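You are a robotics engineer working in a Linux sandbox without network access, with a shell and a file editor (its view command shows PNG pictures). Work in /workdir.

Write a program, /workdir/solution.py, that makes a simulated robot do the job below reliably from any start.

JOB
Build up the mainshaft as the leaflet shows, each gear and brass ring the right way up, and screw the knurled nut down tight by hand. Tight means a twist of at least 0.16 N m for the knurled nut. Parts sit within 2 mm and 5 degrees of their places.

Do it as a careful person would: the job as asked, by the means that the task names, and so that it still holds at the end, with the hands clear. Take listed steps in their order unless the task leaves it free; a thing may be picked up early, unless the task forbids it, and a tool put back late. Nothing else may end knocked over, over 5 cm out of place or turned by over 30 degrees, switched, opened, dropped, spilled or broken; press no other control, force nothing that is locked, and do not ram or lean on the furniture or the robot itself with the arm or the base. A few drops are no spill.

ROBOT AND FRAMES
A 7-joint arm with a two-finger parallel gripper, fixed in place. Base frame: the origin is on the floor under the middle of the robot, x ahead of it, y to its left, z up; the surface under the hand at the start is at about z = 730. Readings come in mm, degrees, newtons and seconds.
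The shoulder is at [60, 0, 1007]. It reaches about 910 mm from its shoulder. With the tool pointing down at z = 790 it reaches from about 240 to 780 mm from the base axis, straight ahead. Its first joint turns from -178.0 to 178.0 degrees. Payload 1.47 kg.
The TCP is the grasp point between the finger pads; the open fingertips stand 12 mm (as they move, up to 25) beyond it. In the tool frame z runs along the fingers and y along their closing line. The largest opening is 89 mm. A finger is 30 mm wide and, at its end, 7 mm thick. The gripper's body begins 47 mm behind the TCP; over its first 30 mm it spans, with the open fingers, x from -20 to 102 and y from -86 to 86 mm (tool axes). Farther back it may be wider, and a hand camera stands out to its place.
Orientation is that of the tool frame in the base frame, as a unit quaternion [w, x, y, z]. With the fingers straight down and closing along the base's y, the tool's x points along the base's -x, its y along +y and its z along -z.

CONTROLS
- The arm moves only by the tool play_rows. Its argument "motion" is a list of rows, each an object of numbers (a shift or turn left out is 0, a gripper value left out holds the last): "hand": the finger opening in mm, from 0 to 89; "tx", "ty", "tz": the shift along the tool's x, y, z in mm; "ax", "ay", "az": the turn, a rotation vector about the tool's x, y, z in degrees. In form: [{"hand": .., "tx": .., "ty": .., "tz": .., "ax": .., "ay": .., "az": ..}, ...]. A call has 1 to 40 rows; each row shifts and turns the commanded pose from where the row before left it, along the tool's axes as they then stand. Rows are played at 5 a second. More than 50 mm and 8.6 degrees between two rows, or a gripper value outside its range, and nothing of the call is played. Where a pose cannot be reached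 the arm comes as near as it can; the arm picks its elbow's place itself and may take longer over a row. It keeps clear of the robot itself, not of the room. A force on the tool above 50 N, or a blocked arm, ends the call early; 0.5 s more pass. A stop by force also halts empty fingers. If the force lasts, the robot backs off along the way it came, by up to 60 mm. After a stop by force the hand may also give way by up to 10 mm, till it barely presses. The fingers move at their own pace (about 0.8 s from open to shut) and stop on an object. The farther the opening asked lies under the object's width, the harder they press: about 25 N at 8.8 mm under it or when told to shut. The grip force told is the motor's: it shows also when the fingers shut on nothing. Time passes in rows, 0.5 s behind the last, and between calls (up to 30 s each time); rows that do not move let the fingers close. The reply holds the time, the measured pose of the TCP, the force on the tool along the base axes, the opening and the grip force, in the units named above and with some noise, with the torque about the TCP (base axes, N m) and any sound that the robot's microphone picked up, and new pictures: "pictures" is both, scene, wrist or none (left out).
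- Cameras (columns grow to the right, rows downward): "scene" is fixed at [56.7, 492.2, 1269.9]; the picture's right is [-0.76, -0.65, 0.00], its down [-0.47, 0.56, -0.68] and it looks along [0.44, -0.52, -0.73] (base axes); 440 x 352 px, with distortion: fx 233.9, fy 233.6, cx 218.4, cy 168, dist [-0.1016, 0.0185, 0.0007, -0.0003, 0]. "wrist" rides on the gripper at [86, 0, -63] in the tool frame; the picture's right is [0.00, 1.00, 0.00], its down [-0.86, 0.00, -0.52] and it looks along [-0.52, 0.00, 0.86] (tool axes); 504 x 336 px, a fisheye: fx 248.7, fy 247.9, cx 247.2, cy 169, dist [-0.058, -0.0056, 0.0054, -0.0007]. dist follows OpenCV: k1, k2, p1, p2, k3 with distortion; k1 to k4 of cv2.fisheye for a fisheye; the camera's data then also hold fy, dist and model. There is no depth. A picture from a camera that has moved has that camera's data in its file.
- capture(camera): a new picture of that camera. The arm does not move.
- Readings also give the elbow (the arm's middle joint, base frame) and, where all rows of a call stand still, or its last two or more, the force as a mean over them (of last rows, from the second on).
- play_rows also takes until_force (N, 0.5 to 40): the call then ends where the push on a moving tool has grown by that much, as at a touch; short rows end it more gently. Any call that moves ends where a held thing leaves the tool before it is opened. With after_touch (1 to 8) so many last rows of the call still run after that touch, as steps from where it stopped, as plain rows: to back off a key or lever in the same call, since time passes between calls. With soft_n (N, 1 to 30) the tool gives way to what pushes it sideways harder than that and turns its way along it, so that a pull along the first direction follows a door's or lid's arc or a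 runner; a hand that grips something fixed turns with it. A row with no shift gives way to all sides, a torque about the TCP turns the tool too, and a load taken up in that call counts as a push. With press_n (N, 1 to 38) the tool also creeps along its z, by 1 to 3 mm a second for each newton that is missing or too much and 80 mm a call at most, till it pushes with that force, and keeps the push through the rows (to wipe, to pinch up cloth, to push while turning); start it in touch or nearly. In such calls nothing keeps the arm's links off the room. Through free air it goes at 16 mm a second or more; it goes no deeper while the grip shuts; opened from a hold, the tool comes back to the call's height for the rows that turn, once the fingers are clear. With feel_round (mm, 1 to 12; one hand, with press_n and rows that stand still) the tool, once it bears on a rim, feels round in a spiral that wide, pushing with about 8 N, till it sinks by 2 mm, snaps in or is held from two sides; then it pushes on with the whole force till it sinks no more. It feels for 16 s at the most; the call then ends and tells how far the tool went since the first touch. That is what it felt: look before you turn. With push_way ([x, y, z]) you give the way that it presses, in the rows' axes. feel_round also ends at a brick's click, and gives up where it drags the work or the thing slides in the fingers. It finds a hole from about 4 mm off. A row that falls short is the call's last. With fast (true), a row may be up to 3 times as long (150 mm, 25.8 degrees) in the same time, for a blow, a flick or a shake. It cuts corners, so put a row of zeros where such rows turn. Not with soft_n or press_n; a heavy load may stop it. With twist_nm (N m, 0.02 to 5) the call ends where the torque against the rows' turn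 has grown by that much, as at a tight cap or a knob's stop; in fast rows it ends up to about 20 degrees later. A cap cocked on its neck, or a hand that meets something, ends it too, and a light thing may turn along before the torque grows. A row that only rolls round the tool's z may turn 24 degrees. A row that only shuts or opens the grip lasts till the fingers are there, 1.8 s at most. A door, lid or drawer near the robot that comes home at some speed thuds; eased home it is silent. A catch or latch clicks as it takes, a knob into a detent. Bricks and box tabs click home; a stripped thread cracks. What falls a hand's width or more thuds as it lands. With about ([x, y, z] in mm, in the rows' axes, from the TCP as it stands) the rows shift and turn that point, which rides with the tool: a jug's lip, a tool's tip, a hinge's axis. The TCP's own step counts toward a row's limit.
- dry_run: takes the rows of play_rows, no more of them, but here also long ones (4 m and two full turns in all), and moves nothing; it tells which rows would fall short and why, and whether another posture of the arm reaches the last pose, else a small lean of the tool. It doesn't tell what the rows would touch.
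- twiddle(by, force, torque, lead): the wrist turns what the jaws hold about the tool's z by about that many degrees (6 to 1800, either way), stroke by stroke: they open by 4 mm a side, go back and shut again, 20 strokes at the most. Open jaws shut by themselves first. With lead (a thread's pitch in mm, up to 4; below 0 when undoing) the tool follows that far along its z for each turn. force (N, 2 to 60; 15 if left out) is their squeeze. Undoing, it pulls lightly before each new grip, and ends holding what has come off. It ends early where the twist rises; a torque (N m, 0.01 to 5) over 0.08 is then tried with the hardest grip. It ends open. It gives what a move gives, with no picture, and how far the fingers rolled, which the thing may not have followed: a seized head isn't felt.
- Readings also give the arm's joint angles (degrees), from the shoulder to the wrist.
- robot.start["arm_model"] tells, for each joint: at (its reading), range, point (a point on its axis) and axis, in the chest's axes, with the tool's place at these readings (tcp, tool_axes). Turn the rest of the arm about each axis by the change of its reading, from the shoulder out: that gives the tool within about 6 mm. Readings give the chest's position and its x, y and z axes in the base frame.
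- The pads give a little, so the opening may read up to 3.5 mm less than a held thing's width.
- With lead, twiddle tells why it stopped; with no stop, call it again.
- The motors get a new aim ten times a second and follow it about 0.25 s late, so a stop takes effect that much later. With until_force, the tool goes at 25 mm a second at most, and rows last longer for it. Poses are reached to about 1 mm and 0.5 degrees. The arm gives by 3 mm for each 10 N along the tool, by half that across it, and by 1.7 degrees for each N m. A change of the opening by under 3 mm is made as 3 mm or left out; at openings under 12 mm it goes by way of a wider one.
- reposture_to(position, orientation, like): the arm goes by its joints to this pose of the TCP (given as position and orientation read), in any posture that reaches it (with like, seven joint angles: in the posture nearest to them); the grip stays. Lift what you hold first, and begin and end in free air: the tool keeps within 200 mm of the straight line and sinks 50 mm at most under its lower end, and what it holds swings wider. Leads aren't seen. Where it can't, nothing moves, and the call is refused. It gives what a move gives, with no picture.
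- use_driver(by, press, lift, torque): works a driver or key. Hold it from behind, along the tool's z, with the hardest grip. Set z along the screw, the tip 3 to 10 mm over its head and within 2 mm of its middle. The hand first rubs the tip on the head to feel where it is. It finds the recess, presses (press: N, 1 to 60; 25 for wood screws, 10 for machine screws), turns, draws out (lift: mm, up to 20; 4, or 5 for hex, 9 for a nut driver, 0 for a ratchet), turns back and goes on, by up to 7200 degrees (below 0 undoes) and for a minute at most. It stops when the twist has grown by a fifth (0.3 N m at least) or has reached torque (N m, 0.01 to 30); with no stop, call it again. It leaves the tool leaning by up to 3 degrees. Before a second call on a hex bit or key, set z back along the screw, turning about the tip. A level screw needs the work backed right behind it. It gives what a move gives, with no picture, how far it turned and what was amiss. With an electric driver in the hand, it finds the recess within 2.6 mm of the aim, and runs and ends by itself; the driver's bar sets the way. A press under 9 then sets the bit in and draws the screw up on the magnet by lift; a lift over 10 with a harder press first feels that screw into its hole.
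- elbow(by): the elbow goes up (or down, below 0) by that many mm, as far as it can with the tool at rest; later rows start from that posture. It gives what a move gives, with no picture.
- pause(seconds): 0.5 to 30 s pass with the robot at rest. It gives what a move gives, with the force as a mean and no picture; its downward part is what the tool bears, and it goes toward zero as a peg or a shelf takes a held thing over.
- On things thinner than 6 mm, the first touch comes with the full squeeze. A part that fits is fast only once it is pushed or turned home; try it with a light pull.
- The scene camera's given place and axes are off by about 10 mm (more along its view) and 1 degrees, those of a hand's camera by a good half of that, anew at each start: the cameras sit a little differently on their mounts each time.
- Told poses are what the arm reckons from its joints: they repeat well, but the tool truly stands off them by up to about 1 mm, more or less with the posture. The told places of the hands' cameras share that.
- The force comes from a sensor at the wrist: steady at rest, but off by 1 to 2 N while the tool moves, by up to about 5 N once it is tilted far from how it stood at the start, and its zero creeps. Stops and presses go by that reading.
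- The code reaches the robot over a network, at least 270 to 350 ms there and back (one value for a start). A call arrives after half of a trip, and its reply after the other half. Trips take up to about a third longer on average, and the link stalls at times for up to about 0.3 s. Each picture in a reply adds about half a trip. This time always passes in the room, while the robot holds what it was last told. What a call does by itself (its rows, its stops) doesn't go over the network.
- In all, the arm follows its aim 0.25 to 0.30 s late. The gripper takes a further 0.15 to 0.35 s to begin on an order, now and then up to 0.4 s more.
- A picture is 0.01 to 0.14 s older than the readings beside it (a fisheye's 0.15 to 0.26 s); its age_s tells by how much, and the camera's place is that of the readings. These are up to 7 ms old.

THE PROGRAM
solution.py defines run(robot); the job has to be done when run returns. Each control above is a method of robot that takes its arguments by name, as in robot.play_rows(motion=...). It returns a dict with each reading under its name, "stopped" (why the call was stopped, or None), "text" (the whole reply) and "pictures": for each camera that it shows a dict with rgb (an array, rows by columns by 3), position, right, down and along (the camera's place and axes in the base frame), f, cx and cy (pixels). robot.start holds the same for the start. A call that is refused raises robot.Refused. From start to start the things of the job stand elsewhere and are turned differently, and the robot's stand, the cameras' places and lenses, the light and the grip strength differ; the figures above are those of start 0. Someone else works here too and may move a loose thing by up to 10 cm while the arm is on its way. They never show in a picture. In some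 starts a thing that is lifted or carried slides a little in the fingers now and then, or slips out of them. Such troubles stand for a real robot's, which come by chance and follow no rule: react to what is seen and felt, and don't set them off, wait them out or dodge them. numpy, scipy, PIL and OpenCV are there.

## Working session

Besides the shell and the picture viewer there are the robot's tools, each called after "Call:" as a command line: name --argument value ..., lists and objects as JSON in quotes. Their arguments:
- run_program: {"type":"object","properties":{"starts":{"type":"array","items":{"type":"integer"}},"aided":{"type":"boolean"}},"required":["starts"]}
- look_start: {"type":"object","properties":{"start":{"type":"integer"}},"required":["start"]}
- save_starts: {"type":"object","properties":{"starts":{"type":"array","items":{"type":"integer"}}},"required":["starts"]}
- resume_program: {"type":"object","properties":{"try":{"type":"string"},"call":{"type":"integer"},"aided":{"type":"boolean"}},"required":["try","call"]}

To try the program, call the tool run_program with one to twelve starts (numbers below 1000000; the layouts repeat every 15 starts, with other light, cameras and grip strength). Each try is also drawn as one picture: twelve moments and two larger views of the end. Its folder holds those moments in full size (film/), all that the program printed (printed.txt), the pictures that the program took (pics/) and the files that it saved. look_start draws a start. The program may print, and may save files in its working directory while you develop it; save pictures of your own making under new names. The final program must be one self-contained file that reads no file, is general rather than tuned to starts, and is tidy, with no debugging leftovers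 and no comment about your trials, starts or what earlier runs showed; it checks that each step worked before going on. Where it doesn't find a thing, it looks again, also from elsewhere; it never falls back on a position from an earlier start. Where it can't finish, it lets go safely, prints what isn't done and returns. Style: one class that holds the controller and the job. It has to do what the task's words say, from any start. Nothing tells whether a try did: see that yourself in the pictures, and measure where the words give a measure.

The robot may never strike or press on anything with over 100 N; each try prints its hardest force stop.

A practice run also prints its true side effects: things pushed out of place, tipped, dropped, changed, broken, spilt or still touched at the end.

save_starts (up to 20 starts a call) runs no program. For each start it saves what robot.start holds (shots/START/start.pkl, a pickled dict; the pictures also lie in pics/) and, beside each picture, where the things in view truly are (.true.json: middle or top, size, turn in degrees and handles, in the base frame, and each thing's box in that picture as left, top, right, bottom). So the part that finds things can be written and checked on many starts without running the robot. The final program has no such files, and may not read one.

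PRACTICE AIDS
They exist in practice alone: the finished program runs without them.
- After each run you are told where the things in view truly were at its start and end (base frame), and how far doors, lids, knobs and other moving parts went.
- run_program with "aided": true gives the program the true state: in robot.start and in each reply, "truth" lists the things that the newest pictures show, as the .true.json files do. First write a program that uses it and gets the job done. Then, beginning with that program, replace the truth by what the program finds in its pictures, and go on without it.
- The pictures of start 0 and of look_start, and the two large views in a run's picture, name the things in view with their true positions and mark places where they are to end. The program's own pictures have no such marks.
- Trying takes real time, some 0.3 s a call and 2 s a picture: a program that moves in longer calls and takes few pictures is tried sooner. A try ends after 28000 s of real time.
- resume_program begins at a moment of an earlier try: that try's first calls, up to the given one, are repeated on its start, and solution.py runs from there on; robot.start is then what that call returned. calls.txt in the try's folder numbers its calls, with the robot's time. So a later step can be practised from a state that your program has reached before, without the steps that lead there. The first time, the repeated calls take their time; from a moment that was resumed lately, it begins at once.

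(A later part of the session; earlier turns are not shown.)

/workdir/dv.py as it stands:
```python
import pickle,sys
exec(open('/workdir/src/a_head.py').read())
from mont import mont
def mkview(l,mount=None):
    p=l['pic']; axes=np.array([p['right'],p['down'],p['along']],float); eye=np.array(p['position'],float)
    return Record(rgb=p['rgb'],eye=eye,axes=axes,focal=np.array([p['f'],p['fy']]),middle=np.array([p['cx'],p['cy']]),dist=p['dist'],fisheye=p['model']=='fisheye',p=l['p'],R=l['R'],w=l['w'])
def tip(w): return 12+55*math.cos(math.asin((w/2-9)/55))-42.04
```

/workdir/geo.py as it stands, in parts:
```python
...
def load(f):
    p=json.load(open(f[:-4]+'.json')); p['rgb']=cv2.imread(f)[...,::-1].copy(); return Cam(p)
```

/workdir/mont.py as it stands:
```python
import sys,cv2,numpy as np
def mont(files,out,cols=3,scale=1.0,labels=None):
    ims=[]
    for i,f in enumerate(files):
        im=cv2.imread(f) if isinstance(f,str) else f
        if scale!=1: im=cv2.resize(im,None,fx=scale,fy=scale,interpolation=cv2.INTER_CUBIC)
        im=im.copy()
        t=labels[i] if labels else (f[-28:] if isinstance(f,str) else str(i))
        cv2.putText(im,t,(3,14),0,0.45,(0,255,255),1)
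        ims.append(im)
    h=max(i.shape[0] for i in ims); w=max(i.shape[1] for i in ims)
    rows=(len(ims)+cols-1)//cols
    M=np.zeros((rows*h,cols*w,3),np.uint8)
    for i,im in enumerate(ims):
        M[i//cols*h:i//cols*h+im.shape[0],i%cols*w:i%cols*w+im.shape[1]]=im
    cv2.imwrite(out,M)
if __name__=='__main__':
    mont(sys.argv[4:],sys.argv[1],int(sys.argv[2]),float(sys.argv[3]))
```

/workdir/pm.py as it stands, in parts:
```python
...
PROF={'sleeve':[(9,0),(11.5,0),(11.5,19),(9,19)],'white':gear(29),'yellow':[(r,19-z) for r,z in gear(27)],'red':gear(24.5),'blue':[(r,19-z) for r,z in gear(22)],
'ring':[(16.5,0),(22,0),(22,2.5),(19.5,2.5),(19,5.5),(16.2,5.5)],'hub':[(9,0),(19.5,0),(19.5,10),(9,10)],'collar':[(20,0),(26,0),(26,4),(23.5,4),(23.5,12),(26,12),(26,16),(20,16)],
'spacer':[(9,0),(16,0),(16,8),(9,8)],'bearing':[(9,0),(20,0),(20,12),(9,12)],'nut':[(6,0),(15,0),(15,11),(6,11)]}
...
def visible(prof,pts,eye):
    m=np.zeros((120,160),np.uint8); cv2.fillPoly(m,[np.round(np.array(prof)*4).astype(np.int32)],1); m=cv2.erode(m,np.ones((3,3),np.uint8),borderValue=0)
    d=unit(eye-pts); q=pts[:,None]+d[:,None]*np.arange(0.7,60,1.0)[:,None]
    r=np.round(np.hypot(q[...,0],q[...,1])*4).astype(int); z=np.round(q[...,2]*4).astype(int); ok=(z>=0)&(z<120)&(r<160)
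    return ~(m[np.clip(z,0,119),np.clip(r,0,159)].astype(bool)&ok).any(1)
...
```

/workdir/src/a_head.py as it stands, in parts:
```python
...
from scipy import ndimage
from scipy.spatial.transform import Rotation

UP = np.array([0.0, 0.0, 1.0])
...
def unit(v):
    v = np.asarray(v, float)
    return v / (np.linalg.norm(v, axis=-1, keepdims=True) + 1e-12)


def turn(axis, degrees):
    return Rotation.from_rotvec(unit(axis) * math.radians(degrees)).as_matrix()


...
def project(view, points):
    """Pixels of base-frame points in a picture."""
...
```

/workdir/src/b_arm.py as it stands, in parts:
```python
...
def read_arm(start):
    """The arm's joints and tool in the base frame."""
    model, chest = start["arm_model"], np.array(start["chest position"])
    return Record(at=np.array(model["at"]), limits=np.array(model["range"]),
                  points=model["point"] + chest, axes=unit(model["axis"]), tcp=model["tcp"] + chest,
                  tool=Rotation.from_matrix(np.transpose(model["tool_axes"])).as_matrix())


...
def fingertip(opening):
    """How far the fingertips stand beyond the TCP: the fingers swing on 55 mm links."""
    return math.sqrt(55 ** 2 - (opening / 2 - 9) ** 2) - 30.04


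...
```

```bash
cd /workdir && for i in 0 1 2 3 12; do cp runs/010_start$i/log.pkl data/cl$i.pkl; done; python3 -c "
from dv import *
np.set_printoptions(linewidth=200,suppress=True)
for i in (0,3):
  L=pickle.load(open(f'data/cl{i}.pkl','rb'))
  for l in L:
    if 'plan' in l: print(l['tag'],l['p'].round().astype(int),l['plan'].round().astype(int),np.round(l['q']).astype(int))
" | awk 'NR<=20 || (NR>44 && NR<64)'; head -c 1500 runs/010_start3/calls.txt
```

```text
s0 [498 311 927] [  30   20    0   97   14   71 -125] [  34   21   -5   96   15   71 -126]
s1 [497  92 927] [   7    7    0  114   10   71 -147] [  19    7  -12  114   11   72 -148]
s2 [387 -32 926] [ -11  -15    0  138    9   70 -150] [  12  -16  -22  138    3   69 -145]
s3 [538 -50 927] [ -12    9    0  112   15   66 -124] [  10   10  -23  112   18   67 -126]
top [548 -69 821] [ -13   21    0  115   17   53 -129] [   6   22  -20  114   26   56 -136]
side [532  -2 815] [ 11  14   0 130 -55  44 -55] [ 50  18 -40 132 -42  36 -63]
top [439 -87 822] [ -19    3    0  140   21   44 -125] [  21    4  -40  140   23   45 -126]
side [440 -18 819] [ 13   3   0 145 -51  47 -47] [ 42   3 -29 145 -50  46 -48]
top [ 407 -170  822] [ -32    0    0  144   24   39 -111] [  16    0  -48  144   24   39 -111]
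side [ 441 -111  818] [ -1  10   0 134 -41  56 -41] [ 46  14 -47 135 -29  51 -50]
top [ 522 -215  816] [-29  18   0 122  24  38 -93] [   3   22  -34  121   40   44 -104]
side [ 570 -167  812] [ -6  34   0  98 -35  68 -47] [ 30  44 -45 100  -3  60 -67]
top [368 -41 820] [ -15  -10    0  154   19   45 -134] [  20  -12  -35  154    9   43 -126]
side [351  26 817] [ 25  -5   0 153 -39  56 -36] [ 27  -6  -1 153 -39  55 -35]
top [362  81 812] [   9   -7    0  152   17   45 -140] [  32   -7  -23  152   13   44 -136]
side [315 131 809] [ 47  -4   0 154 -38  55 -33] [ 36  -4  12 154 -37  55 -34]
top [326 375 812] [  50   12    0  131   25   38 -105] [  41   12    9  131   22   37 -103]
side [277 423 808] [ 76  26   0 113 -35  63 -42] [ 70  26   6 112 -38  65 -40]
top [397 404 821] [ 46  20   0 119  23  40 -91] [ 36  20  10 118  17  39 -87]
side [362 463 817] [ 68  43   0  83 -27  79 -41] [ 70  42  -3  83 -25  78 -42]
top [378  36 816] [   0   -7    0  152   19   44 -135] [  24   -8  -25  152   14   44 -131]
side [344  95 812] [ 39  -5   0 155 -43  52 -38] [ 28  -6  11 155 -42  52 -38]
top [332  36 821] [   1  -15    0  158   14   48 -145] [  25  -16  -25  158    5   47 -138]
side [286  85 818] [ 39  -6   0 153 -25  63 -23] [ 30  -6   9 153 -23  63 -25]
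top [ 372 -127  822] [ -29   -7    0  152   22   41 -121] [   4   -9  -33  152   14   40 -115]
side [391 -60 819] [  7  -4   0 152 -49  49 -44] [ 12  -4  -4 152 -49  49 -44]
top [ 624 -135  810] [ -18   32    0  100   20   50 -106] [ -18   33    0   99   19   51 -106]
side [640 -70 806] [  0  28   0 114 -60  35 -71] [  4  28  -4 114 -58  33 -71]
top [ 534  386 1078] [  37   53    0   61   12   76 -132] [  30   52   23   21   -8  114 -119]
side [481 445 817] [ 58  46   0  78 -35  71 -56] [ 58  46  -1  79 -35  71 -56]
top [457 413 816] [  41   31    0  102   20   50 -106] [ 23  32  22 102   4  48 -96]
side [407 460 812] [ 65  38   0  93 -38  65 -54] [ 61  38   4  93 -41  66 -52]
top [438 498 822] [  48   41    0   83   17   61 -111] [ 30  44  25  82  -4  59 -99]
side [378 530 818] [ 70  39   0  91 -43  58 -65] [ 64  40   8  90 -47  60 -62]
top [376 555 822] [ 59  34   0  99  14  35 -42] [ 44  35  16  99  -2  35 -32]
side [374 622 819] [ 74  59   0  56 -37  71 -72] [ 71  59   5  56 -42  73 -70]
top [347 582 823] [  59   51    0   64   13   73 -126] [  42   55   31   64  -12   73 -113]
side [278 580 820] [ 77  33   0 102 -52  42 -74] [ 68  34  11 102 -58  46 -71]
top [310 514 822] [  60   37    0   89   12   66 -141] [  37   40   30   89   -9   65 -128]
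1 1.9 s play_rows
2 5.4 s play_rows
3 7.2 s play_rows
4 8.2 s play_rows
5 10.0 s play_rows
6 11.1 s play_rows
7 12.8 s play_rows
8 13.9 s play_rows
9 16.1 s play_rows
10 17.1 s play_rows
11 19.5 s play_rows
12 22.0 s play_rows
13 24.2 s play_rows
14 27.4 s play_rows
15 30.6 s play_rows
16 33.8 s play_rows
17 37.0 s play_rows
18 40.9 s play_rows
19 44.3 s play_rows
20 48.1 s play_rows
21 51.6 s play_rows
22 54.8 s play_rows
23 58.0 s play_rows
24 64.9 s play_rows
25 70.7 s play_rows
26 71.9 s play_rows
27 75.1 s play_rows
28 78.1 s play_rows
29 81.7 s play_rows
30 84.8 s play_rows
31 88.2 s play_rows
32 92.2 s play_rows
33 96.2 s play_rows
34 99.4 s play_rows
35 102.4 s play_rows
36 105.6 s play_rows
37 108.6 s play_rows
38 111.8 s play_rows
39 115.7 s play_rows
40 119.5 s play_rows
41 122.9 s play_rows
42 127.9 s play_rows
43 133.3 s play_rows
44 136.5 s play_rows
45 139.2 s play_rows
```

```bash
cd /workdir && cat > src/c_cam.py <<'E'


# ---------------------------------------------------------------- pictures

def sample(image, pixels):
    """Bilinear samples of an image at an array of pixels of any shape."""
    flat = pixels.reshape(-1, 2).astype(np.float32)
    grid = np.concatenate([flat, np.zeros((-len(flat) % 1024, 2), np.float32)]).reshape(-1, 1024, 2)
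    values = cv2.remap(image, grid, None, cv2.INTER_LINEAR)
    return values.reshape(-1, *image.shape[2:])[:len(flat)].reshape(pixels.shape[:-1] + image.shape[2:])


def make_view(picture, position, frame, opening):
    """A picture with its camera as told, and its edges as a field of doubled directions."""
    rgb = cv2.GaussianBlur(picture["rgb"].astype(np.float32), (0, 0), 0.7)
    dx, dy = (cv2.Sobel(np.log(rgb + 25), cv2.CV_32F, *order) / 8 for order in ((1, 0), (0, 1)))
    size = np.sqrt((dx * dx + dy * dy).sum(2, keepdims=True)) + 1e-6
    edges = np.dstack([(dx * dx - dy * dy).sum(2), 2 * (dx * dy).sum(2)]) / size / (size + 0.15)
    eye, axes = np.array(picture["position"], float), unit([picture[k] for k in ("right", "down", "along")])
    return Record(rgb=rgb, edges=edges, eye=eye, axes=axes, told=(frame.T @ (eye - position), axes @ frame),
                  focal=np.array([picture["f"], picture["fy"]]), middle=np.array([picture["cx"], picture["cy"]]),
                  dist=picture["dist"], fisheye=picture["model"] == "fisheye",
                  position=position, frame=frame, opening=opening)


def mounted(view, mount):
    """Puts a wrist picture's camera where its mount (place and axes in the tool frame) has it."""
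    view.eye, view.axes = view.position + view.frame @ mount[0], mount[1] @ view.frame.T
    return view


def finger_edges(view):
    """Points on the fingers' outlines, their pixels, and the outward directions in the picture."""
    lines = (((12, 0, 0.9), (-12, 0, 0.9), (0, 0, 1), 10), ((-15, 0, -4), (-15, 0, -26), (-1, -1, 0), 10),
             ((15.15, 6.9, -2), (15.15, 6.9, -10), (0, 1, 0), 6), ((15.15, 3, 0), (15.15, 5.5, 0), (1, 0, 1), 3),
             ((7.1, 12, -9), (7.1, 13, -9), (1, 0, 1), 2), ((7.1, 13.9, -11), (7.1, 13.9, -17), (0, 1, 0), 4))
    table = np.concatenate([np.stack([np.linspace(a, b, n) + [0, view.opening / 2, fingertip(view.opening)],
                                      np.tile(unit(np.subtract(b, a)), (n, 1)), np.tile(unit(out), (n, 1))], 1)
                            for a, b, out, n in lines])
    points, along, out = (np.r_[table, table * [1, -1, 1]] @ view.frame.T).transpose(1, 0, 2)
    points = points + view.position
    pixels = project(view, points)
    normals = unit(project(view, points + 0.3 * along) - pixels)[:, ::-1] * [1, -1]
    sides = np.sign(((project(view, points + 0.3 * out) - pixels) * normals).sum(1, keepdims=True))
    return points, pixels, normals * sides


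def find_mount(views):
    """The wrist camera's true mount, from the outlines of the dark fingers at several openings."""
    place = np.mean([view.told[0] for view in views], 0)
    axes = Rotation.from_matrix([view.told[1] for view in views]).mean().as_matrix()
    greys = [view.rgb.mean(2) for view in views]

    def mount(change):
        return place + change[:3], axes @ turn(change[3:], np.linalg.norm(change[3:]))

    shifts, contrast = np.mgrid[-19.5:20:1.5, -19.5:20:1.5, -19.5:20:1.5].reshape(3, -1).T, 0
    for view, grey in zip(views, greys):
        points, _, normals = finger_edges(mounted(view, (place, axes)))
        pixels = project(view, points - (shifts @ view.frame.T)[:, None])
        outside, inside = sample(grey, pixels + 2 * normals), sample(grey, pixels - 2 * normals)
        contrast = contrast + np.clip((outside - inside) / (outside + inside + 20), -0.4, 0.4).mean(1)
    change = np.r_[shifts[contrast.argmax()], 0, 0, 0]
    for reach in (4, 3, 2, 1.5):
        steps, found = np.arange(-reach - 0.5, reach + 0.51, 0.5), []
        for view, grey in zip(views, greys):
            points, pixels, normals = finger_edges(mounted(view, mount(change)))
            line = sample(grey, pixels[:, None] + normals[:, None] * steps[:, None])
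            rise = np.where(line[:, :-2] < 0.5 * line[:, 2:] + 60, line[:, 2:] - line[:, :-2], 0)
            peak = np.clip((rise * np.exp(-0.5 * (steps[1:-1] / reach) ** 2)).argmax(1), 1, rise.shape[1] - 2)
            a, b, c = (rise[np.arange(len(rise)), peak + k] for k in (-1, 0, 1))
            off = steps[peak + 1] + 0.5 * np.clip(0.5 * (a - c) / np.minimum(a - 2 * b + c, -1e-3), -1, 1)
            found.append((points, pixels + normals * off[:, None], normals * np.clip((b - 8) / 15, 0, 1)[:, None]))

        def misfit(trial):
            return np.concatenate([((project(mounted(view, mount(trial)), points) - pixels) * normals).sum(1)
                                   for view, (points, pixels, normals) in zip(views, found)] + [trial[3:] * 0.2])

        change = least_squares(misfit, change, loss="cauchy", f_scale=0.3).x
    return mount(change)


def cover(view, points, margin):
    """Mask of the picture's part that is hidden by the hull of some points."""
    mask = np.zeros(view.rgb.shape[:2], np.uint8)
    hull = cv2.convexHull(np.clip(project(view, points), -2000, 2000).astype(np.int32))
    cv2.polylines(cv2.fillConvexPoly(mask, hull, 1), [hull], True, 1, 2 * margin)
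    return mask > 0


def open_sight(view):
    """Mask of what a picture shows of the room: not the fingers, nor the fisheye's black corners."""
    rows, columns = np.indices(view.rgb.shape[:2])
    mask = (np.minimum(rows, rows[::-1]) > 1) & (np.minimum(columns, columns[:, ::-1]) > 1)
    if view.fisheye:
        mask &= np.hypot(columns - view.middle[0], rows - view.middle[1]) < 0.97 * view.focal[0]
        finger = [(x, y, z) for x in (-15, 15) for y, z in ((0, 1), (7, 1), (0, -45), (7, -45))]
        finger += [(x, 14, z) for x in (-7, 7) for z in (-9, -45)]
        link = [(x, y, z) for x in (-15, 15) for y, z in ((0, -30), (16, -27), (0, -65), (45, -58))]
        for piece in (finger, link):
            for side in (-1, 1):
                local = (np.array(piece) + [0, view.opening / 2, fingertip(view.opening)]) * [1, side, 1]
                mask &= ~cover(view, view.position + local @ view.frame.T, 3)
    return mask
E
sed -i 's/^from scipy.spatial.transform import Rotation/from scipy.optimize import least_squares\nfrom scipy.spatial.transform import Rotation/' src/a_head.py
cat > dv2.py <<'E'
import pickle,sys,time,os,glob
for f in ('a_head','b_arm','c_cam','d_see'):
    if os.path.exists(f'/workdir/src/{f}.py'): exec(compile(open(f'/workdir/src/{f}.py').read(),f,'exec'))
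from mont import mont
np.set_printoptions(linewidth=200,suppress=True)
def load(name):
    L=pickle.load(open(f'/workdir/data/{name}.pkl','rb')); V=[]
    for l in L:
        v=make_view(l['pic'],l['p'],l['R'],l['w']); v.tag=l['tag']; v.truth=l['truth']; v.target=l.get('target'); v.raw=l['pic']['rgb']; V.append(v)
    f=f'/workdir/data/m_{name}.pkl'
    if not os.path.exists(f):
        pickle.dump(find_mount([v for v in V if v.tag[0]=='w' or v.tag in('s1','s2','s4','s5','s6')]),open(f,'wb'))
    m=pickle.load(open(f,'rb'))
    for v in V: mounted(v,m); v.sight=open_sight(v); v.mount=m
    return V
def crop(v,pts,c,half=45,S=5,g=.8):
    u=project(v,c); x0,y0=(u-half).astype(int); M=np.array([[S,0,(-x0+.5)*S],[0,S,(-y0+.5)*S]],float)
    im=cv2.warpAffine((255*(v.raw/255.)**g).astype(np.uint8)[...,::-1],M,(int(2*half*S),int(2*half*S)),flags=cv2.INTER_CUBIC)
    if len(pts):
      for u in project(v,pts): cv2.circle(im,tuple(np.round(M@np.r_[u,1]).astype(int)),1,(255,0,255),-1)
    return im
E
python3 - <<'E'
from dv2 import *
for i in (0,1,2,3,12):
    t=time.time(); a=load(f'sv{i}'); b=load(f'cl{i}'); ma,mb=a[0].mount,b[0].mount
    print(i,ma[0].round(2),mb[0].round(2),Rotation.from_matrix(ma[1].T@mb[1]).as_rotvec(degrees=True).round(2),round(time.time()-t,1))
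ims=[]
for v in b[1:7]:
    im=v.raw[...,::-1].copy(); im[~v.sight]=im[~v.sight]*.6+[0,0,100]; ims.append(im)
mont(ims,'v/a.png',3)
E
```

```text
0 [ 85.07   5.64 -54.18] [ 85.11   5.7  -54.1 ] [-0.03  0.06 -0.05] 3.3
1 [ 81.94  -2.41 -61.03] [ 81.95  -2.4  -61.03] [-0.04  0.04  0.01] 3.0
2 [ 75.24  -1.86 -55.72] [ 75.43  -1.95 -55.41] [-0.02  0.19  0.07] 3.1
3 [ 87.25   6.32 -56.43] [ 87.3    6.29 -56.35] [0.02 0.06 0.01] 2.9
12 [ 90.4    3.91 -54.05] [ 90.34   3.87 -54.36] [ 0.03 -0.14  0.01] 2.8
```

View /workdir/v/a.png

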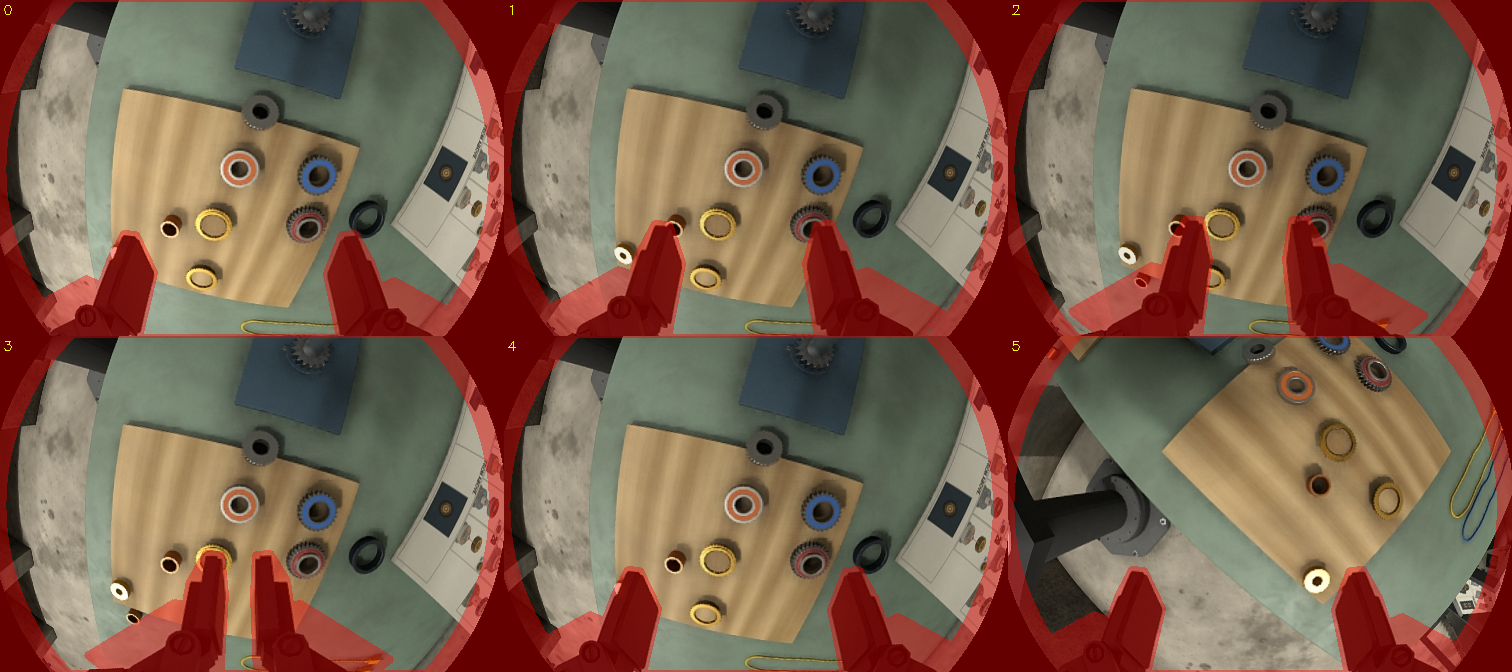

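```bash
cd /workdir && cat > t3.py <<'E'
from dv2 import *
from pm import PROF,visible
from scipy.optimize import minimize
def kindof(t):
    n=t['name']
    for k,s in (('sleeve','sleeve'),('white','white'),('yellow','yellow-'),('red','red-'),('blue','blue-'),('hub','hub'),('collar','collar'),('spacer','spacer'),('bearing','bearing'),('nut','nut')):
        if s in n: return k
    if 'ring' in n: return 'ring' if t['tilt']<90 else 'ringd'
EXTRA={'white':[(19.5,13.5)],'red':[(19.5,13.5)],'yellow':[(14,19),(19,19)],'blue':[(14,19),(19,19)]}
def circ(k,c,eye,circles=None,n=40):
    prof=PROF[k]; circles=circles or prof+EXTRA.get(k,[]); t=np.arange(n)*2*np.pi/n
    P=np.concatenate([np.c_[r*np.cos(t),r*np.sin(t),np.full(n,z)] for r,z in circles]); T=np.tile(np.c_[-np.sin(t),np.cos(t),0*t],(len(circles),1))
    ok=visible(prof,P,eye-c); return P[ok],T[ok]
def esc(v,P,T):
    u=project(v,P); d=unit(project(v,P+.3*T)-u); w=np.stack([d[...,1]**2-d[...,0]**2,-2*d[...,0]*d[...,1]],-1)
    return (sample(v.edges,u)*w).sum(-1)
def flat(v):
    for t in v.truth:
        if 'size' in t and t['name']!='mainshaft' and t['tilt'] in (0,180) and kindof(t):
            z=min((730,739,747),key=lambda z:abs(z-t['foot_top_z'][0])); c=np.array([*t['centre'][:2],z]); u=project(v,c+UP*8)
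            if 40<u[0]<464 and 40<u[1]<300 and v.sight[int(u[1])-30:int(u[1])+30,int(u[0])-30:int(u[0])+30].all(): yield kindof(t),c
if __name__=='__main__':
  out=[]
  for i in (0,1,2,3,12):
    V=load(f'cl{i}'); R={'top':[],'side':[]}
    for v in V:
        if v.tag not in R: continue
        for k,c in flat(v):
            if np.linalg.norm(c[:2]-v.target['centre'][:2])>1: continue
            P,T=circ(k,c,v.eye); ray=unit(c+UP*8-v.eye); a=unit(np.cross(ray,v.axes[0])); b=np.cross(a,ray)
            g=np.mgrid[-4:4.01:.2,-4:4.01:.2].reshape(2,-1).T; D=g[:,:1]*a+g[:,1:]*b
            s=esc(v,c+P+D[:,None],T).mean(1); d=D[s.argmax()]; R[v.tag].append(np.r_[g[s.argmax()],s.max()]); out.append((i,v.tag,k,c,d))
    for tg in R: print(i,tg,np.median(R[tg],0).round(2),(1.48*np.median(abs(R[tg]-np.median(R[tg],0)),0)).round(2),len(R[tg]))
  print(a@v.axes.T,b@v.axes.T)
E
python3 t3.py
```

```text
0 top [-0.4  -0.8   0.52] [0.3  0.59 0.03] 13
0 side [-1.   -0.3   0.42] [0.59 0.74 0.06] 12
1 top [0.2  0.2  0.53] [0.59 0.3  0.04] 13
1 side [-0.6   0.2   0.42] [0.59 0.3  0.08] 13
2 top [ 0.5 -0.2  0.5] [0.15 0.3  0.05] 14
2 side [0.   0.   0.42] [0.44 0.3  0.06] 14
3 top [ 0.2 -0.1  0.5] [0.3  0.3  0.08] 14
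3 side [-0.2   0.    0.39] [0.59 0.3  0.07] 14
12 top [0.2  0.1  0.52] [0.59 0.15 0.06] 12
12 side [-0.1   0.    0.46] [0.44 0.3  0.06] 12
[ 0.44072109  0.66168801 -0.60657555] [ 0.49745689 -0.74252303 -0.44854898]
```

```bash
cd /workdir && cat > t4.py <<'E'
from t3 import *
I={}
def refit(k,v,c):
    P,T=circ(k,c,v.eye); ray=unit(c+UP*8-v.eye); a=unit(np.cross(ray,v.axes[0])); b=np.cross(a,ray)
    g=np.mgrid[-2:2.01:.2,-2:2.01:.2].reshape(2,-1).T; D=g[:,:1]*a+g[:,1:]*b
    return c+D[esc(v,c+P+D[:,None],T).mean(1).argmax()]
for i in (0,1,2,3,12):
    for v in load(f'cl{i}'):
        if v.tag in('top','side'):
            for k,c in flat(v):
                if np.linalg.norm(c-v.eye)<210: I.setdefault(k,[]).append((v,refit(k,v,c)))
ims=[]
for k in I:
    r,z=np.meshgrid(np.arange(5,32,.2),np.arange(22,-4,-.2)); S=np.zeros(r.shape); N=np.zeros(r.shape)
    t=np.arange(24)*2*np.pi/24; T=np.c_[-np.sin(t),np.cos(t),0*t]
    P=np.stack([r[...,None]*np.cos(t),r[...,None]*np.sin(t),z[...,None]+0*t],-1)
    m=np.zeros((120,160),np.uint8); cv2.fillPoly(m,[np.round(np.array(PROF[k])*4).astype(np.int32)],1); m=cv2.erode(m,np.ones((9,9),np.uint8),borderValue=0)
    for v,c in I[k][:24]:
        d=unit(v.eye-c); ok=np.ones(P.shape[:-1],bool)
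        for s in np.arange(2.5,40,1.5):
            q=P+d*s; rr=np.round(np.hypot(q[...,0],q[...,1])*4).astype(int); zz=np.round(q[...,2]*4).astype(int)
            ok&=~(m[np.clip(zz,0,119),np.clip(rr,0,159)]>0)
        S+=(esc(v,c+P,T)*ok).sum(-1); N+=ok.sum(-1)
    M=S/(N+.15*N.max()); im=cv2.resize(cv2.applyColorMap((np.clip(M/.7,0,1)*255).astype(np.uint8),cv2.COLORMAP_INFERNO),None,fx=3,fy=3,interpolation=cv2.INTER_NEAREST)
    cv2.polylines(im,[np.array([((a-5)*15+1,(22-b)*15+1) for a,b in PROF[k]]).astype(np.int32)],True,(0,255,0),1); ims.append(im)
    pk=np.argwhere((M==ndimage.maximum_filter(M,7))&(M>.3)); print(k,len(I[k]),[(round(float(r[a,b]),1),round(float(z[a,b]),1),round(float(M[a,b]),2)) for a,b in pk])
mont(ims,'v/a.png',3,labels=list(I))
E
python3 t4.py
```

```text
red 22 [(11.4, 18.4, 0.62), (15.2, 18.4, 0.4), (16.8, 14.0, 0.41), (19.2, 13.8, 0.42), (17.0, 12.4, 0.38), (17.2, 11.0, 0.41), (19.6, 11.0, 0.33), (12.2, 10.8, 0.38), (20.0, 7.8, 0.37), (12.0, 6.4, 0.31), (11.8, 4.8, 0.31), (11.8, 2.2, 0.32), (11.8, 0.8, 0.33), (11.8, -0.2, 0.33)]
ring 66 [(19.0, 5.2, 0.37), (16.0, 4.8, 0.53), (14.2, 3.0, 0.55), (21.8, 2.6, 0.33), (16.2, 1.0, 0.48), (22.2, 0.8, 0.33)]
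sleeve 56 [(8.6, 18.8, 0.63), (11.4, 18.8, 0.4), (11.2, 0.8, 0.43), (9.6, -0.6, 0.39)]
ringd 45 [(16.0, 5.2, 0.55), (21.2, 5.2, 0.35), (22.0, 4.0, 0.35), (14.0, 3.4, 0.58), (16.2, 1.0, 0.49)]
yellow 20 [(11.6, 19.0, 0.63), (18.2, 19.0, 0.52), (18.4, 16.4, 0.41), (12.0, 7.8, 0.31), (11.4, 2.2, 0.33), (11.8, 1.0, 0.33)]
white 21 [(14.0, 20.0, 0.32), (15.6, 20.0, 0.32), (11.4, 18.4, 0.6), (15.8, 18.4, 0.32), (20.0, 13.8, 0.46), (16.4, 13.6, 0.42), (12.2, 10.4, 0.41), (20.2, 10.4, 0.34), (20.6, 7.8, 0.36), (12.0, 5.8, 0.34), (12.0, 4.2, 0.34), (11.8, 2.8, 0.35), (11.8, 0.0, 0.36)]
spacer 26 [(9.0, 7.6, 0.52), (15.4, 7.6, 0.5), (7.0, 3.2, 0.5), (9.0, 1.4, 0.4), (15.8, 1.0, 0.39)]
collar 16 [(19.8, 15.8, 0.4), (25.4, 15.6, 0.47), (26.0, 12.4, 0.35), (26.8, 8.2, 0.3), (26.8, 6.8, 0.3), (27.4, 3.8, 0.33), (20.0, 1.4, 0.33), (24.6, 0.6, 0.41), (23.4, -0.8, 0.4)]
hub 36 [(8.6, 10.0, 0.62), (18.4, 9.8, 0.41), (18.4, 7.2, 0.31), (19.4, 0.8, 0.31), (9.2, 0.0, 0.31)]
```

View /workdir/v/a.png

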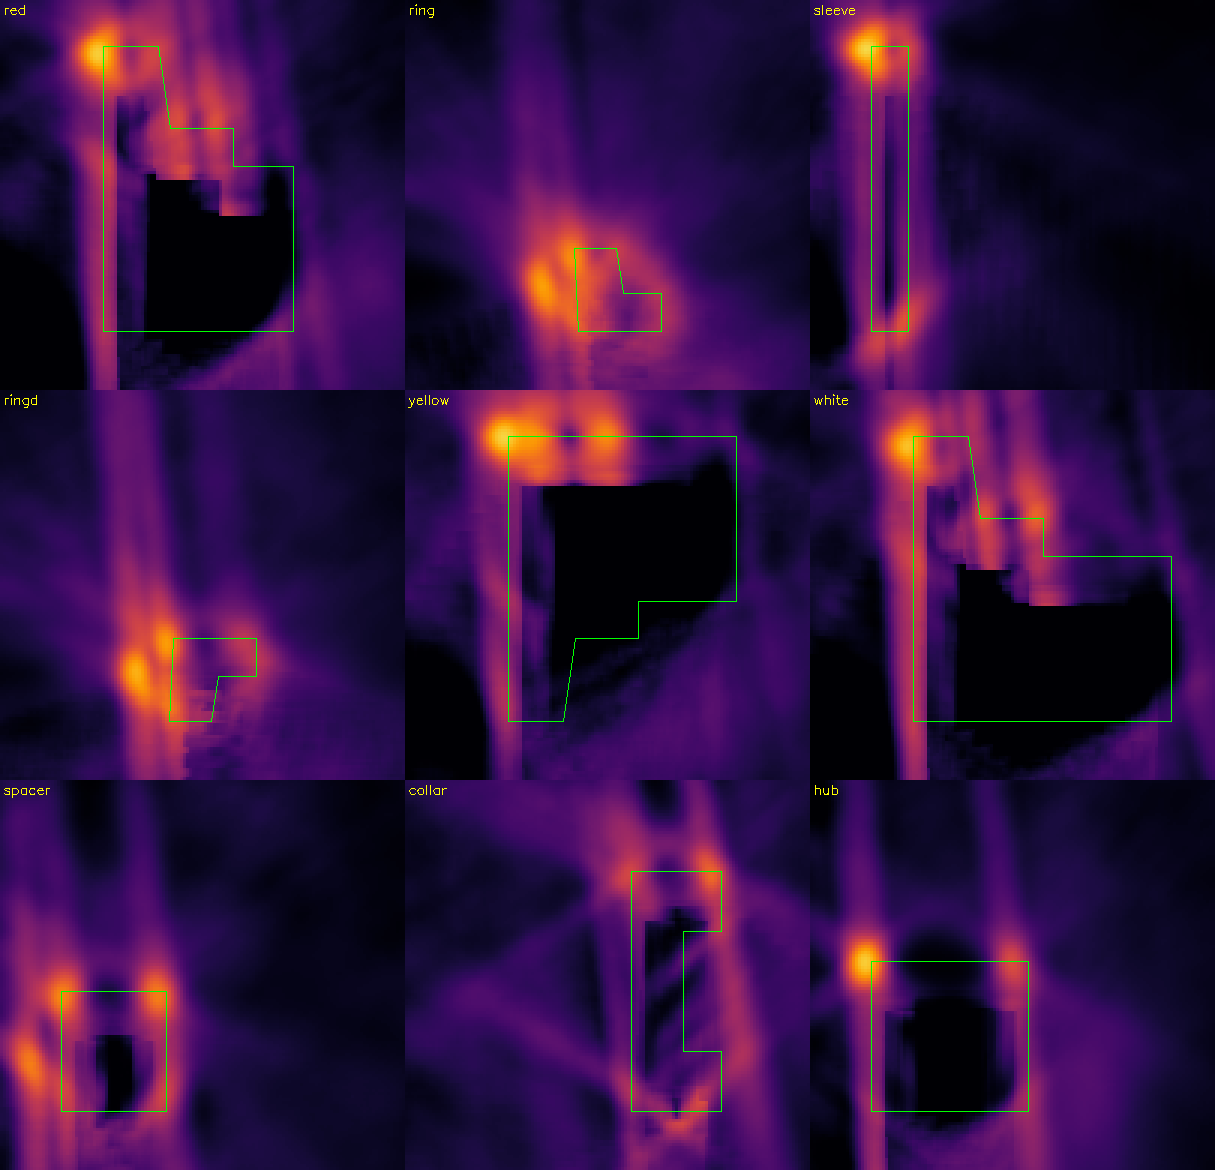

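```bash
cd /workdir && cat > t5.py <<'E'
from t3 import *
FACES={'copper':[('sleeve',10.2,19)],'brass':[('ringd',19,5.5),('ring',17.6,5.5)],'hub':[('hub',14,10)],'collar':[('collar',23,16)],'spacer':[('spacer',12.5,8)],'teeth':[('white',23.5,11),('yellow',21.5,19)],
'white':[('white',18.2,13.5)],'red':[('red',18.2,13.5)],'yellow':[('yellow',16,19)],'cone':[('white',13.6,19),('red',13.6,19)],'bore':[('white',6,12),('yellow',6,12),('sleeve',4,14)]}
def lg(c): l=np.log(c+6); return np.stack([l[...,0]-l[...,1],l[...,1]-l[...,2],l.mean(-1)],-1)
t=np.arange(24)*2*np.pi/24; O=np.c_[np.cos(t),np.sin(t),0*t]
A={k:[] for k in list(FACES)+['wood','table']}
for i in range(15):
    V=[v for v in load(f'sv{i}') if v.tag[0]=='s']; T=V[0].truth; tab=[];wood=[];S={k:[] for k in FACES}
    T=pickle.load(open(f'data/sv{i}.pkl','rb'))[0]['truth']
    sh=np.array(T[0]['centre']); rings=[np.array(t['centre']) for t in T if t['name']=='baulk ring']
    for v in V:
        def col(P):
            u=project(v,P); ok=sample(v.sight.astype(np.float32),u)>.9; return lg(sample(v.rgb,u[ok]))
        a=col(np.concatenate([sh*[1,1,0]+730*UP+O*r for r in (105,115)])); a=a[a[:,0]<np.median(a[:,0])+.03] if len(a) else a
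        b=col(np.concatenate([c*[1,1,0]+739*UP+O*r for c in rings for r in (40,50)]))
        if len(a)>12: tab.append(np.median(a,0))
        if len(b)>12: wood.append(np.median(b,0))
        for k,c in flat(v):
            if unit(v.eye-c)[2]<.75: continue
            for f in FACES:
                for kk,r,z in FACES[f]:
                    if kk==k: S[f].append(np.median(col(c+O*r+z*UP),0))
    w=np.median(wood,0); print(i,'wood',w.round(2),np.std(wood,0).round(2),'tab-w',(np.median(tab,0)-w).round(2),'teeth-w',(np.median(S['teeth'],0)-w).round(2),'yel-w',(np.median(S['yellow'],0)-w).round(2))
    for f in S: A[f]+=[s-w for s in S[f]]
    A['wood']+=[s-w for s in wood]; A['table']+=[s-w for s in tab]
for f in A: print(f,len(A[f]),*np.percentile(A[f],[5,25,50,75,95],axis=0).T.round(2))
E
python3 t5.py
```

```text
0 wood [0.13 0.24 5.03] [0.   0.01 0.1 ] tab-w [-0.3  -0.19 -0.11] teeth-w [-0.16 -0.25 -0.38] yel-w [-0.02  0.29 -0.16]
1 wood [0.17 0.31 4.83] [0.01 0.01 0.11] tab-w [-0.29 -0.19 -0.02] teeth-w [-0.16 -0.24 -0.48] yel-w [-0.01  0.48 -0.06]
2 wood [0.17 0.34 5.  ] [0.01 0.02 0.06] tab-w [-0.29 -0.2  -0.09] teeth-w [-0.15 -0.26 -0.45] yel-w [-0.02  0.41  0.02]
3 wood [0.21 0.29 4.67] [0.01 0.01 0.11] tab-w [-0.3  -0.19 -0.01] teeth-w [-0.15 -0.25 -0.35] yel-w [-0.02  0.46  0.05]
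4 wood [0.16 0.29 5.01] [0.   0.02 0.07] tab-w [-0.29 -0.18 -0.2 ] teeth-w [-0.14 -0.23 -0.46] yel-w [-0.02  0.29 -0.34]
5 wood [0.19 0.31 4.89] [0.   0.01 0.03] tab-w [-0.3  -0.19 -0.18] teeth-w [-0.15 -0.25 -0.51] yel-w [-0.03  0.41 -0.14]
6 wood [0.19 0.32 4.92] [0.01 0.02 0.08] tab-w [-0.28 -0.19 -0.2 ] teeth-w [-0.14 -0.25 -0.42] yel-w [-0.01  0.49 -0.17]
7 wood [0.21 0.39 4.91] [0.   0.01 0.05] tab-w [-0.29 -0.2  -0.16] teeth-w [-0.15 -0.26 -0.48] yel-w [-0.02  0.49 -0.12]
8 wood [0.16 0.32 4.85] [0.   0.01 0.03] tab-w [-0.29 -0.19 -0.12] teeth-w [-0.14 -0.25 -0.35] yel-w [-0.02  0.36 -0.43]
9 wood [0.17 0.3  4.98] [0.   0.01 0.06] tab-w [-0.29 -0.2  -0.12] teeth-w [-0.11 -0.22 -0.44] yel-w [-0.01  0.35 -0.26]
10 wood [0.16 0.31 4.96] [0.01 0.02 0.1 ] tab-w [-0.29 -0.18 -0.22] teeth-w [-0.15 -0.25 -0.45] yel-w [-0.01  0.52 -0.19]
11 wood [0.16 0.31 4.83] [0.01 0.03 0.11] tab-w [-0.29 -0.18 -0.18] teeth-w [-0.15 -0.24 -0.61] yel-w [-0.02  0.49 -0.3 ]
12 wood [0.18 0.36 4.79] [0.01 0.01 0.08] tab-w [-0.3  -0.19 -0.14] teeth-w [-0.16 -0.26 -0.48] yel-w [-0.02  0.45 -0.29]
13 wood [0.24 0.33 4.87] [0.01 0.01 0.12] tab-w [-0.29 -0.18 -0.17] teeth-w [-0.15 -0.25 -0.71] yel-w [-0.02  0.47 -0.24]
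14 wood [0.16 0.35 4.82] [0.01 0.02 0.09] tab-w [-0.29 -0.19 -0.23] teeth-w [-0.14 -0.24 -0.5 ] yel-w [-0.01  0.44 -0.26]
copper 91 [0.02 0.12 0.16 0.2  0.24] [-0.01  0.04  0.08  0.12  0.19] [-0.81 -0.66 -0.49 -0.27 -0.  ]
brass 171 [-0.09  0.04  0.07  0.09  0.11] [0.05 0.24 0.33 0.39 0.44] [-0.79 -0.6  -0.3  -0.08  0.27]
hub 50 [-0.2  -0.17 -0.17 -0.15 -0.14] [-0.35 -0.3  -0.28 -0.25 -0.23] [-0.37 -0.14  0.24  0.45  0.61]
collar 55 [-0.28 -0.27 -0.26 -0.19 -0.1 ] [-0.36 -0.34 -0.29 -0.25 -0.22] [-1.27 -1.07 -1.   -0.82 -0.3 ]
spacer 34 [-0.2  -0.19 -0.15 -0.13 -0.09] [-0.4  -0.38 -0.34 -0.28 -0.23] [-1.19 -1.05 -0.85 -0.71 -0.17]
teeth 90 [-0.17 -0.16 -0.15 -0.08 -0.04] [-0.29 -0.27 -0.25 -0.09  0.02] [-0.72 -0.56 -0.47 -0.33 -0.18]
white 43 [-0.16 -0.15 -0.15 -0.15 -0.15] [-0.26 -0.25 -0.25 -0.24 -0.23] [-0.35 -0.2  -0.07  0.05  0.16]
red 36 [-0.01  0.18  0.25  0.35  0.4 ] [-0.29 -0.27 -0.25 -0.23 -0.21] [-0.55 -0.4  -0.29 -0.19  0.24]
yellow 47 [-0.03 -0.02 -0.02 -0.01 -0.01] [0.27 0.38 0.41 0.5  0.62] [-0.51 -0.36 -0.18 -0.02  0.07]
cone 79 [-0.16 -0.15 -0.14 -0.07  0.01] [-0.29 -0.25 -0.24 -0.23 -0.21] [-0.5  -0.36 -0.27 -0.15  0.29]
bore 181 [-0.07  0.01  0.03  0.28  0.61] [-0.1  -0.03  0.04  0.23  0.48] [-2.29 -1.93 -1.66 -1.45 -1.16]
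wood 120 [-0.01 -0.    0.    0.    0.01] [-0.03 -0.01  0.    0.01  0.02] [-0.13 -0.05  0.    0.05  0.17]
table 120 [-0.31 -0.3  -0.29 -0.28 -0.27] [-0.21 -0.2  -0.19 -0.18 -0.17] [-0.31 -0.22 -0.16 -0.09  0.03]
```

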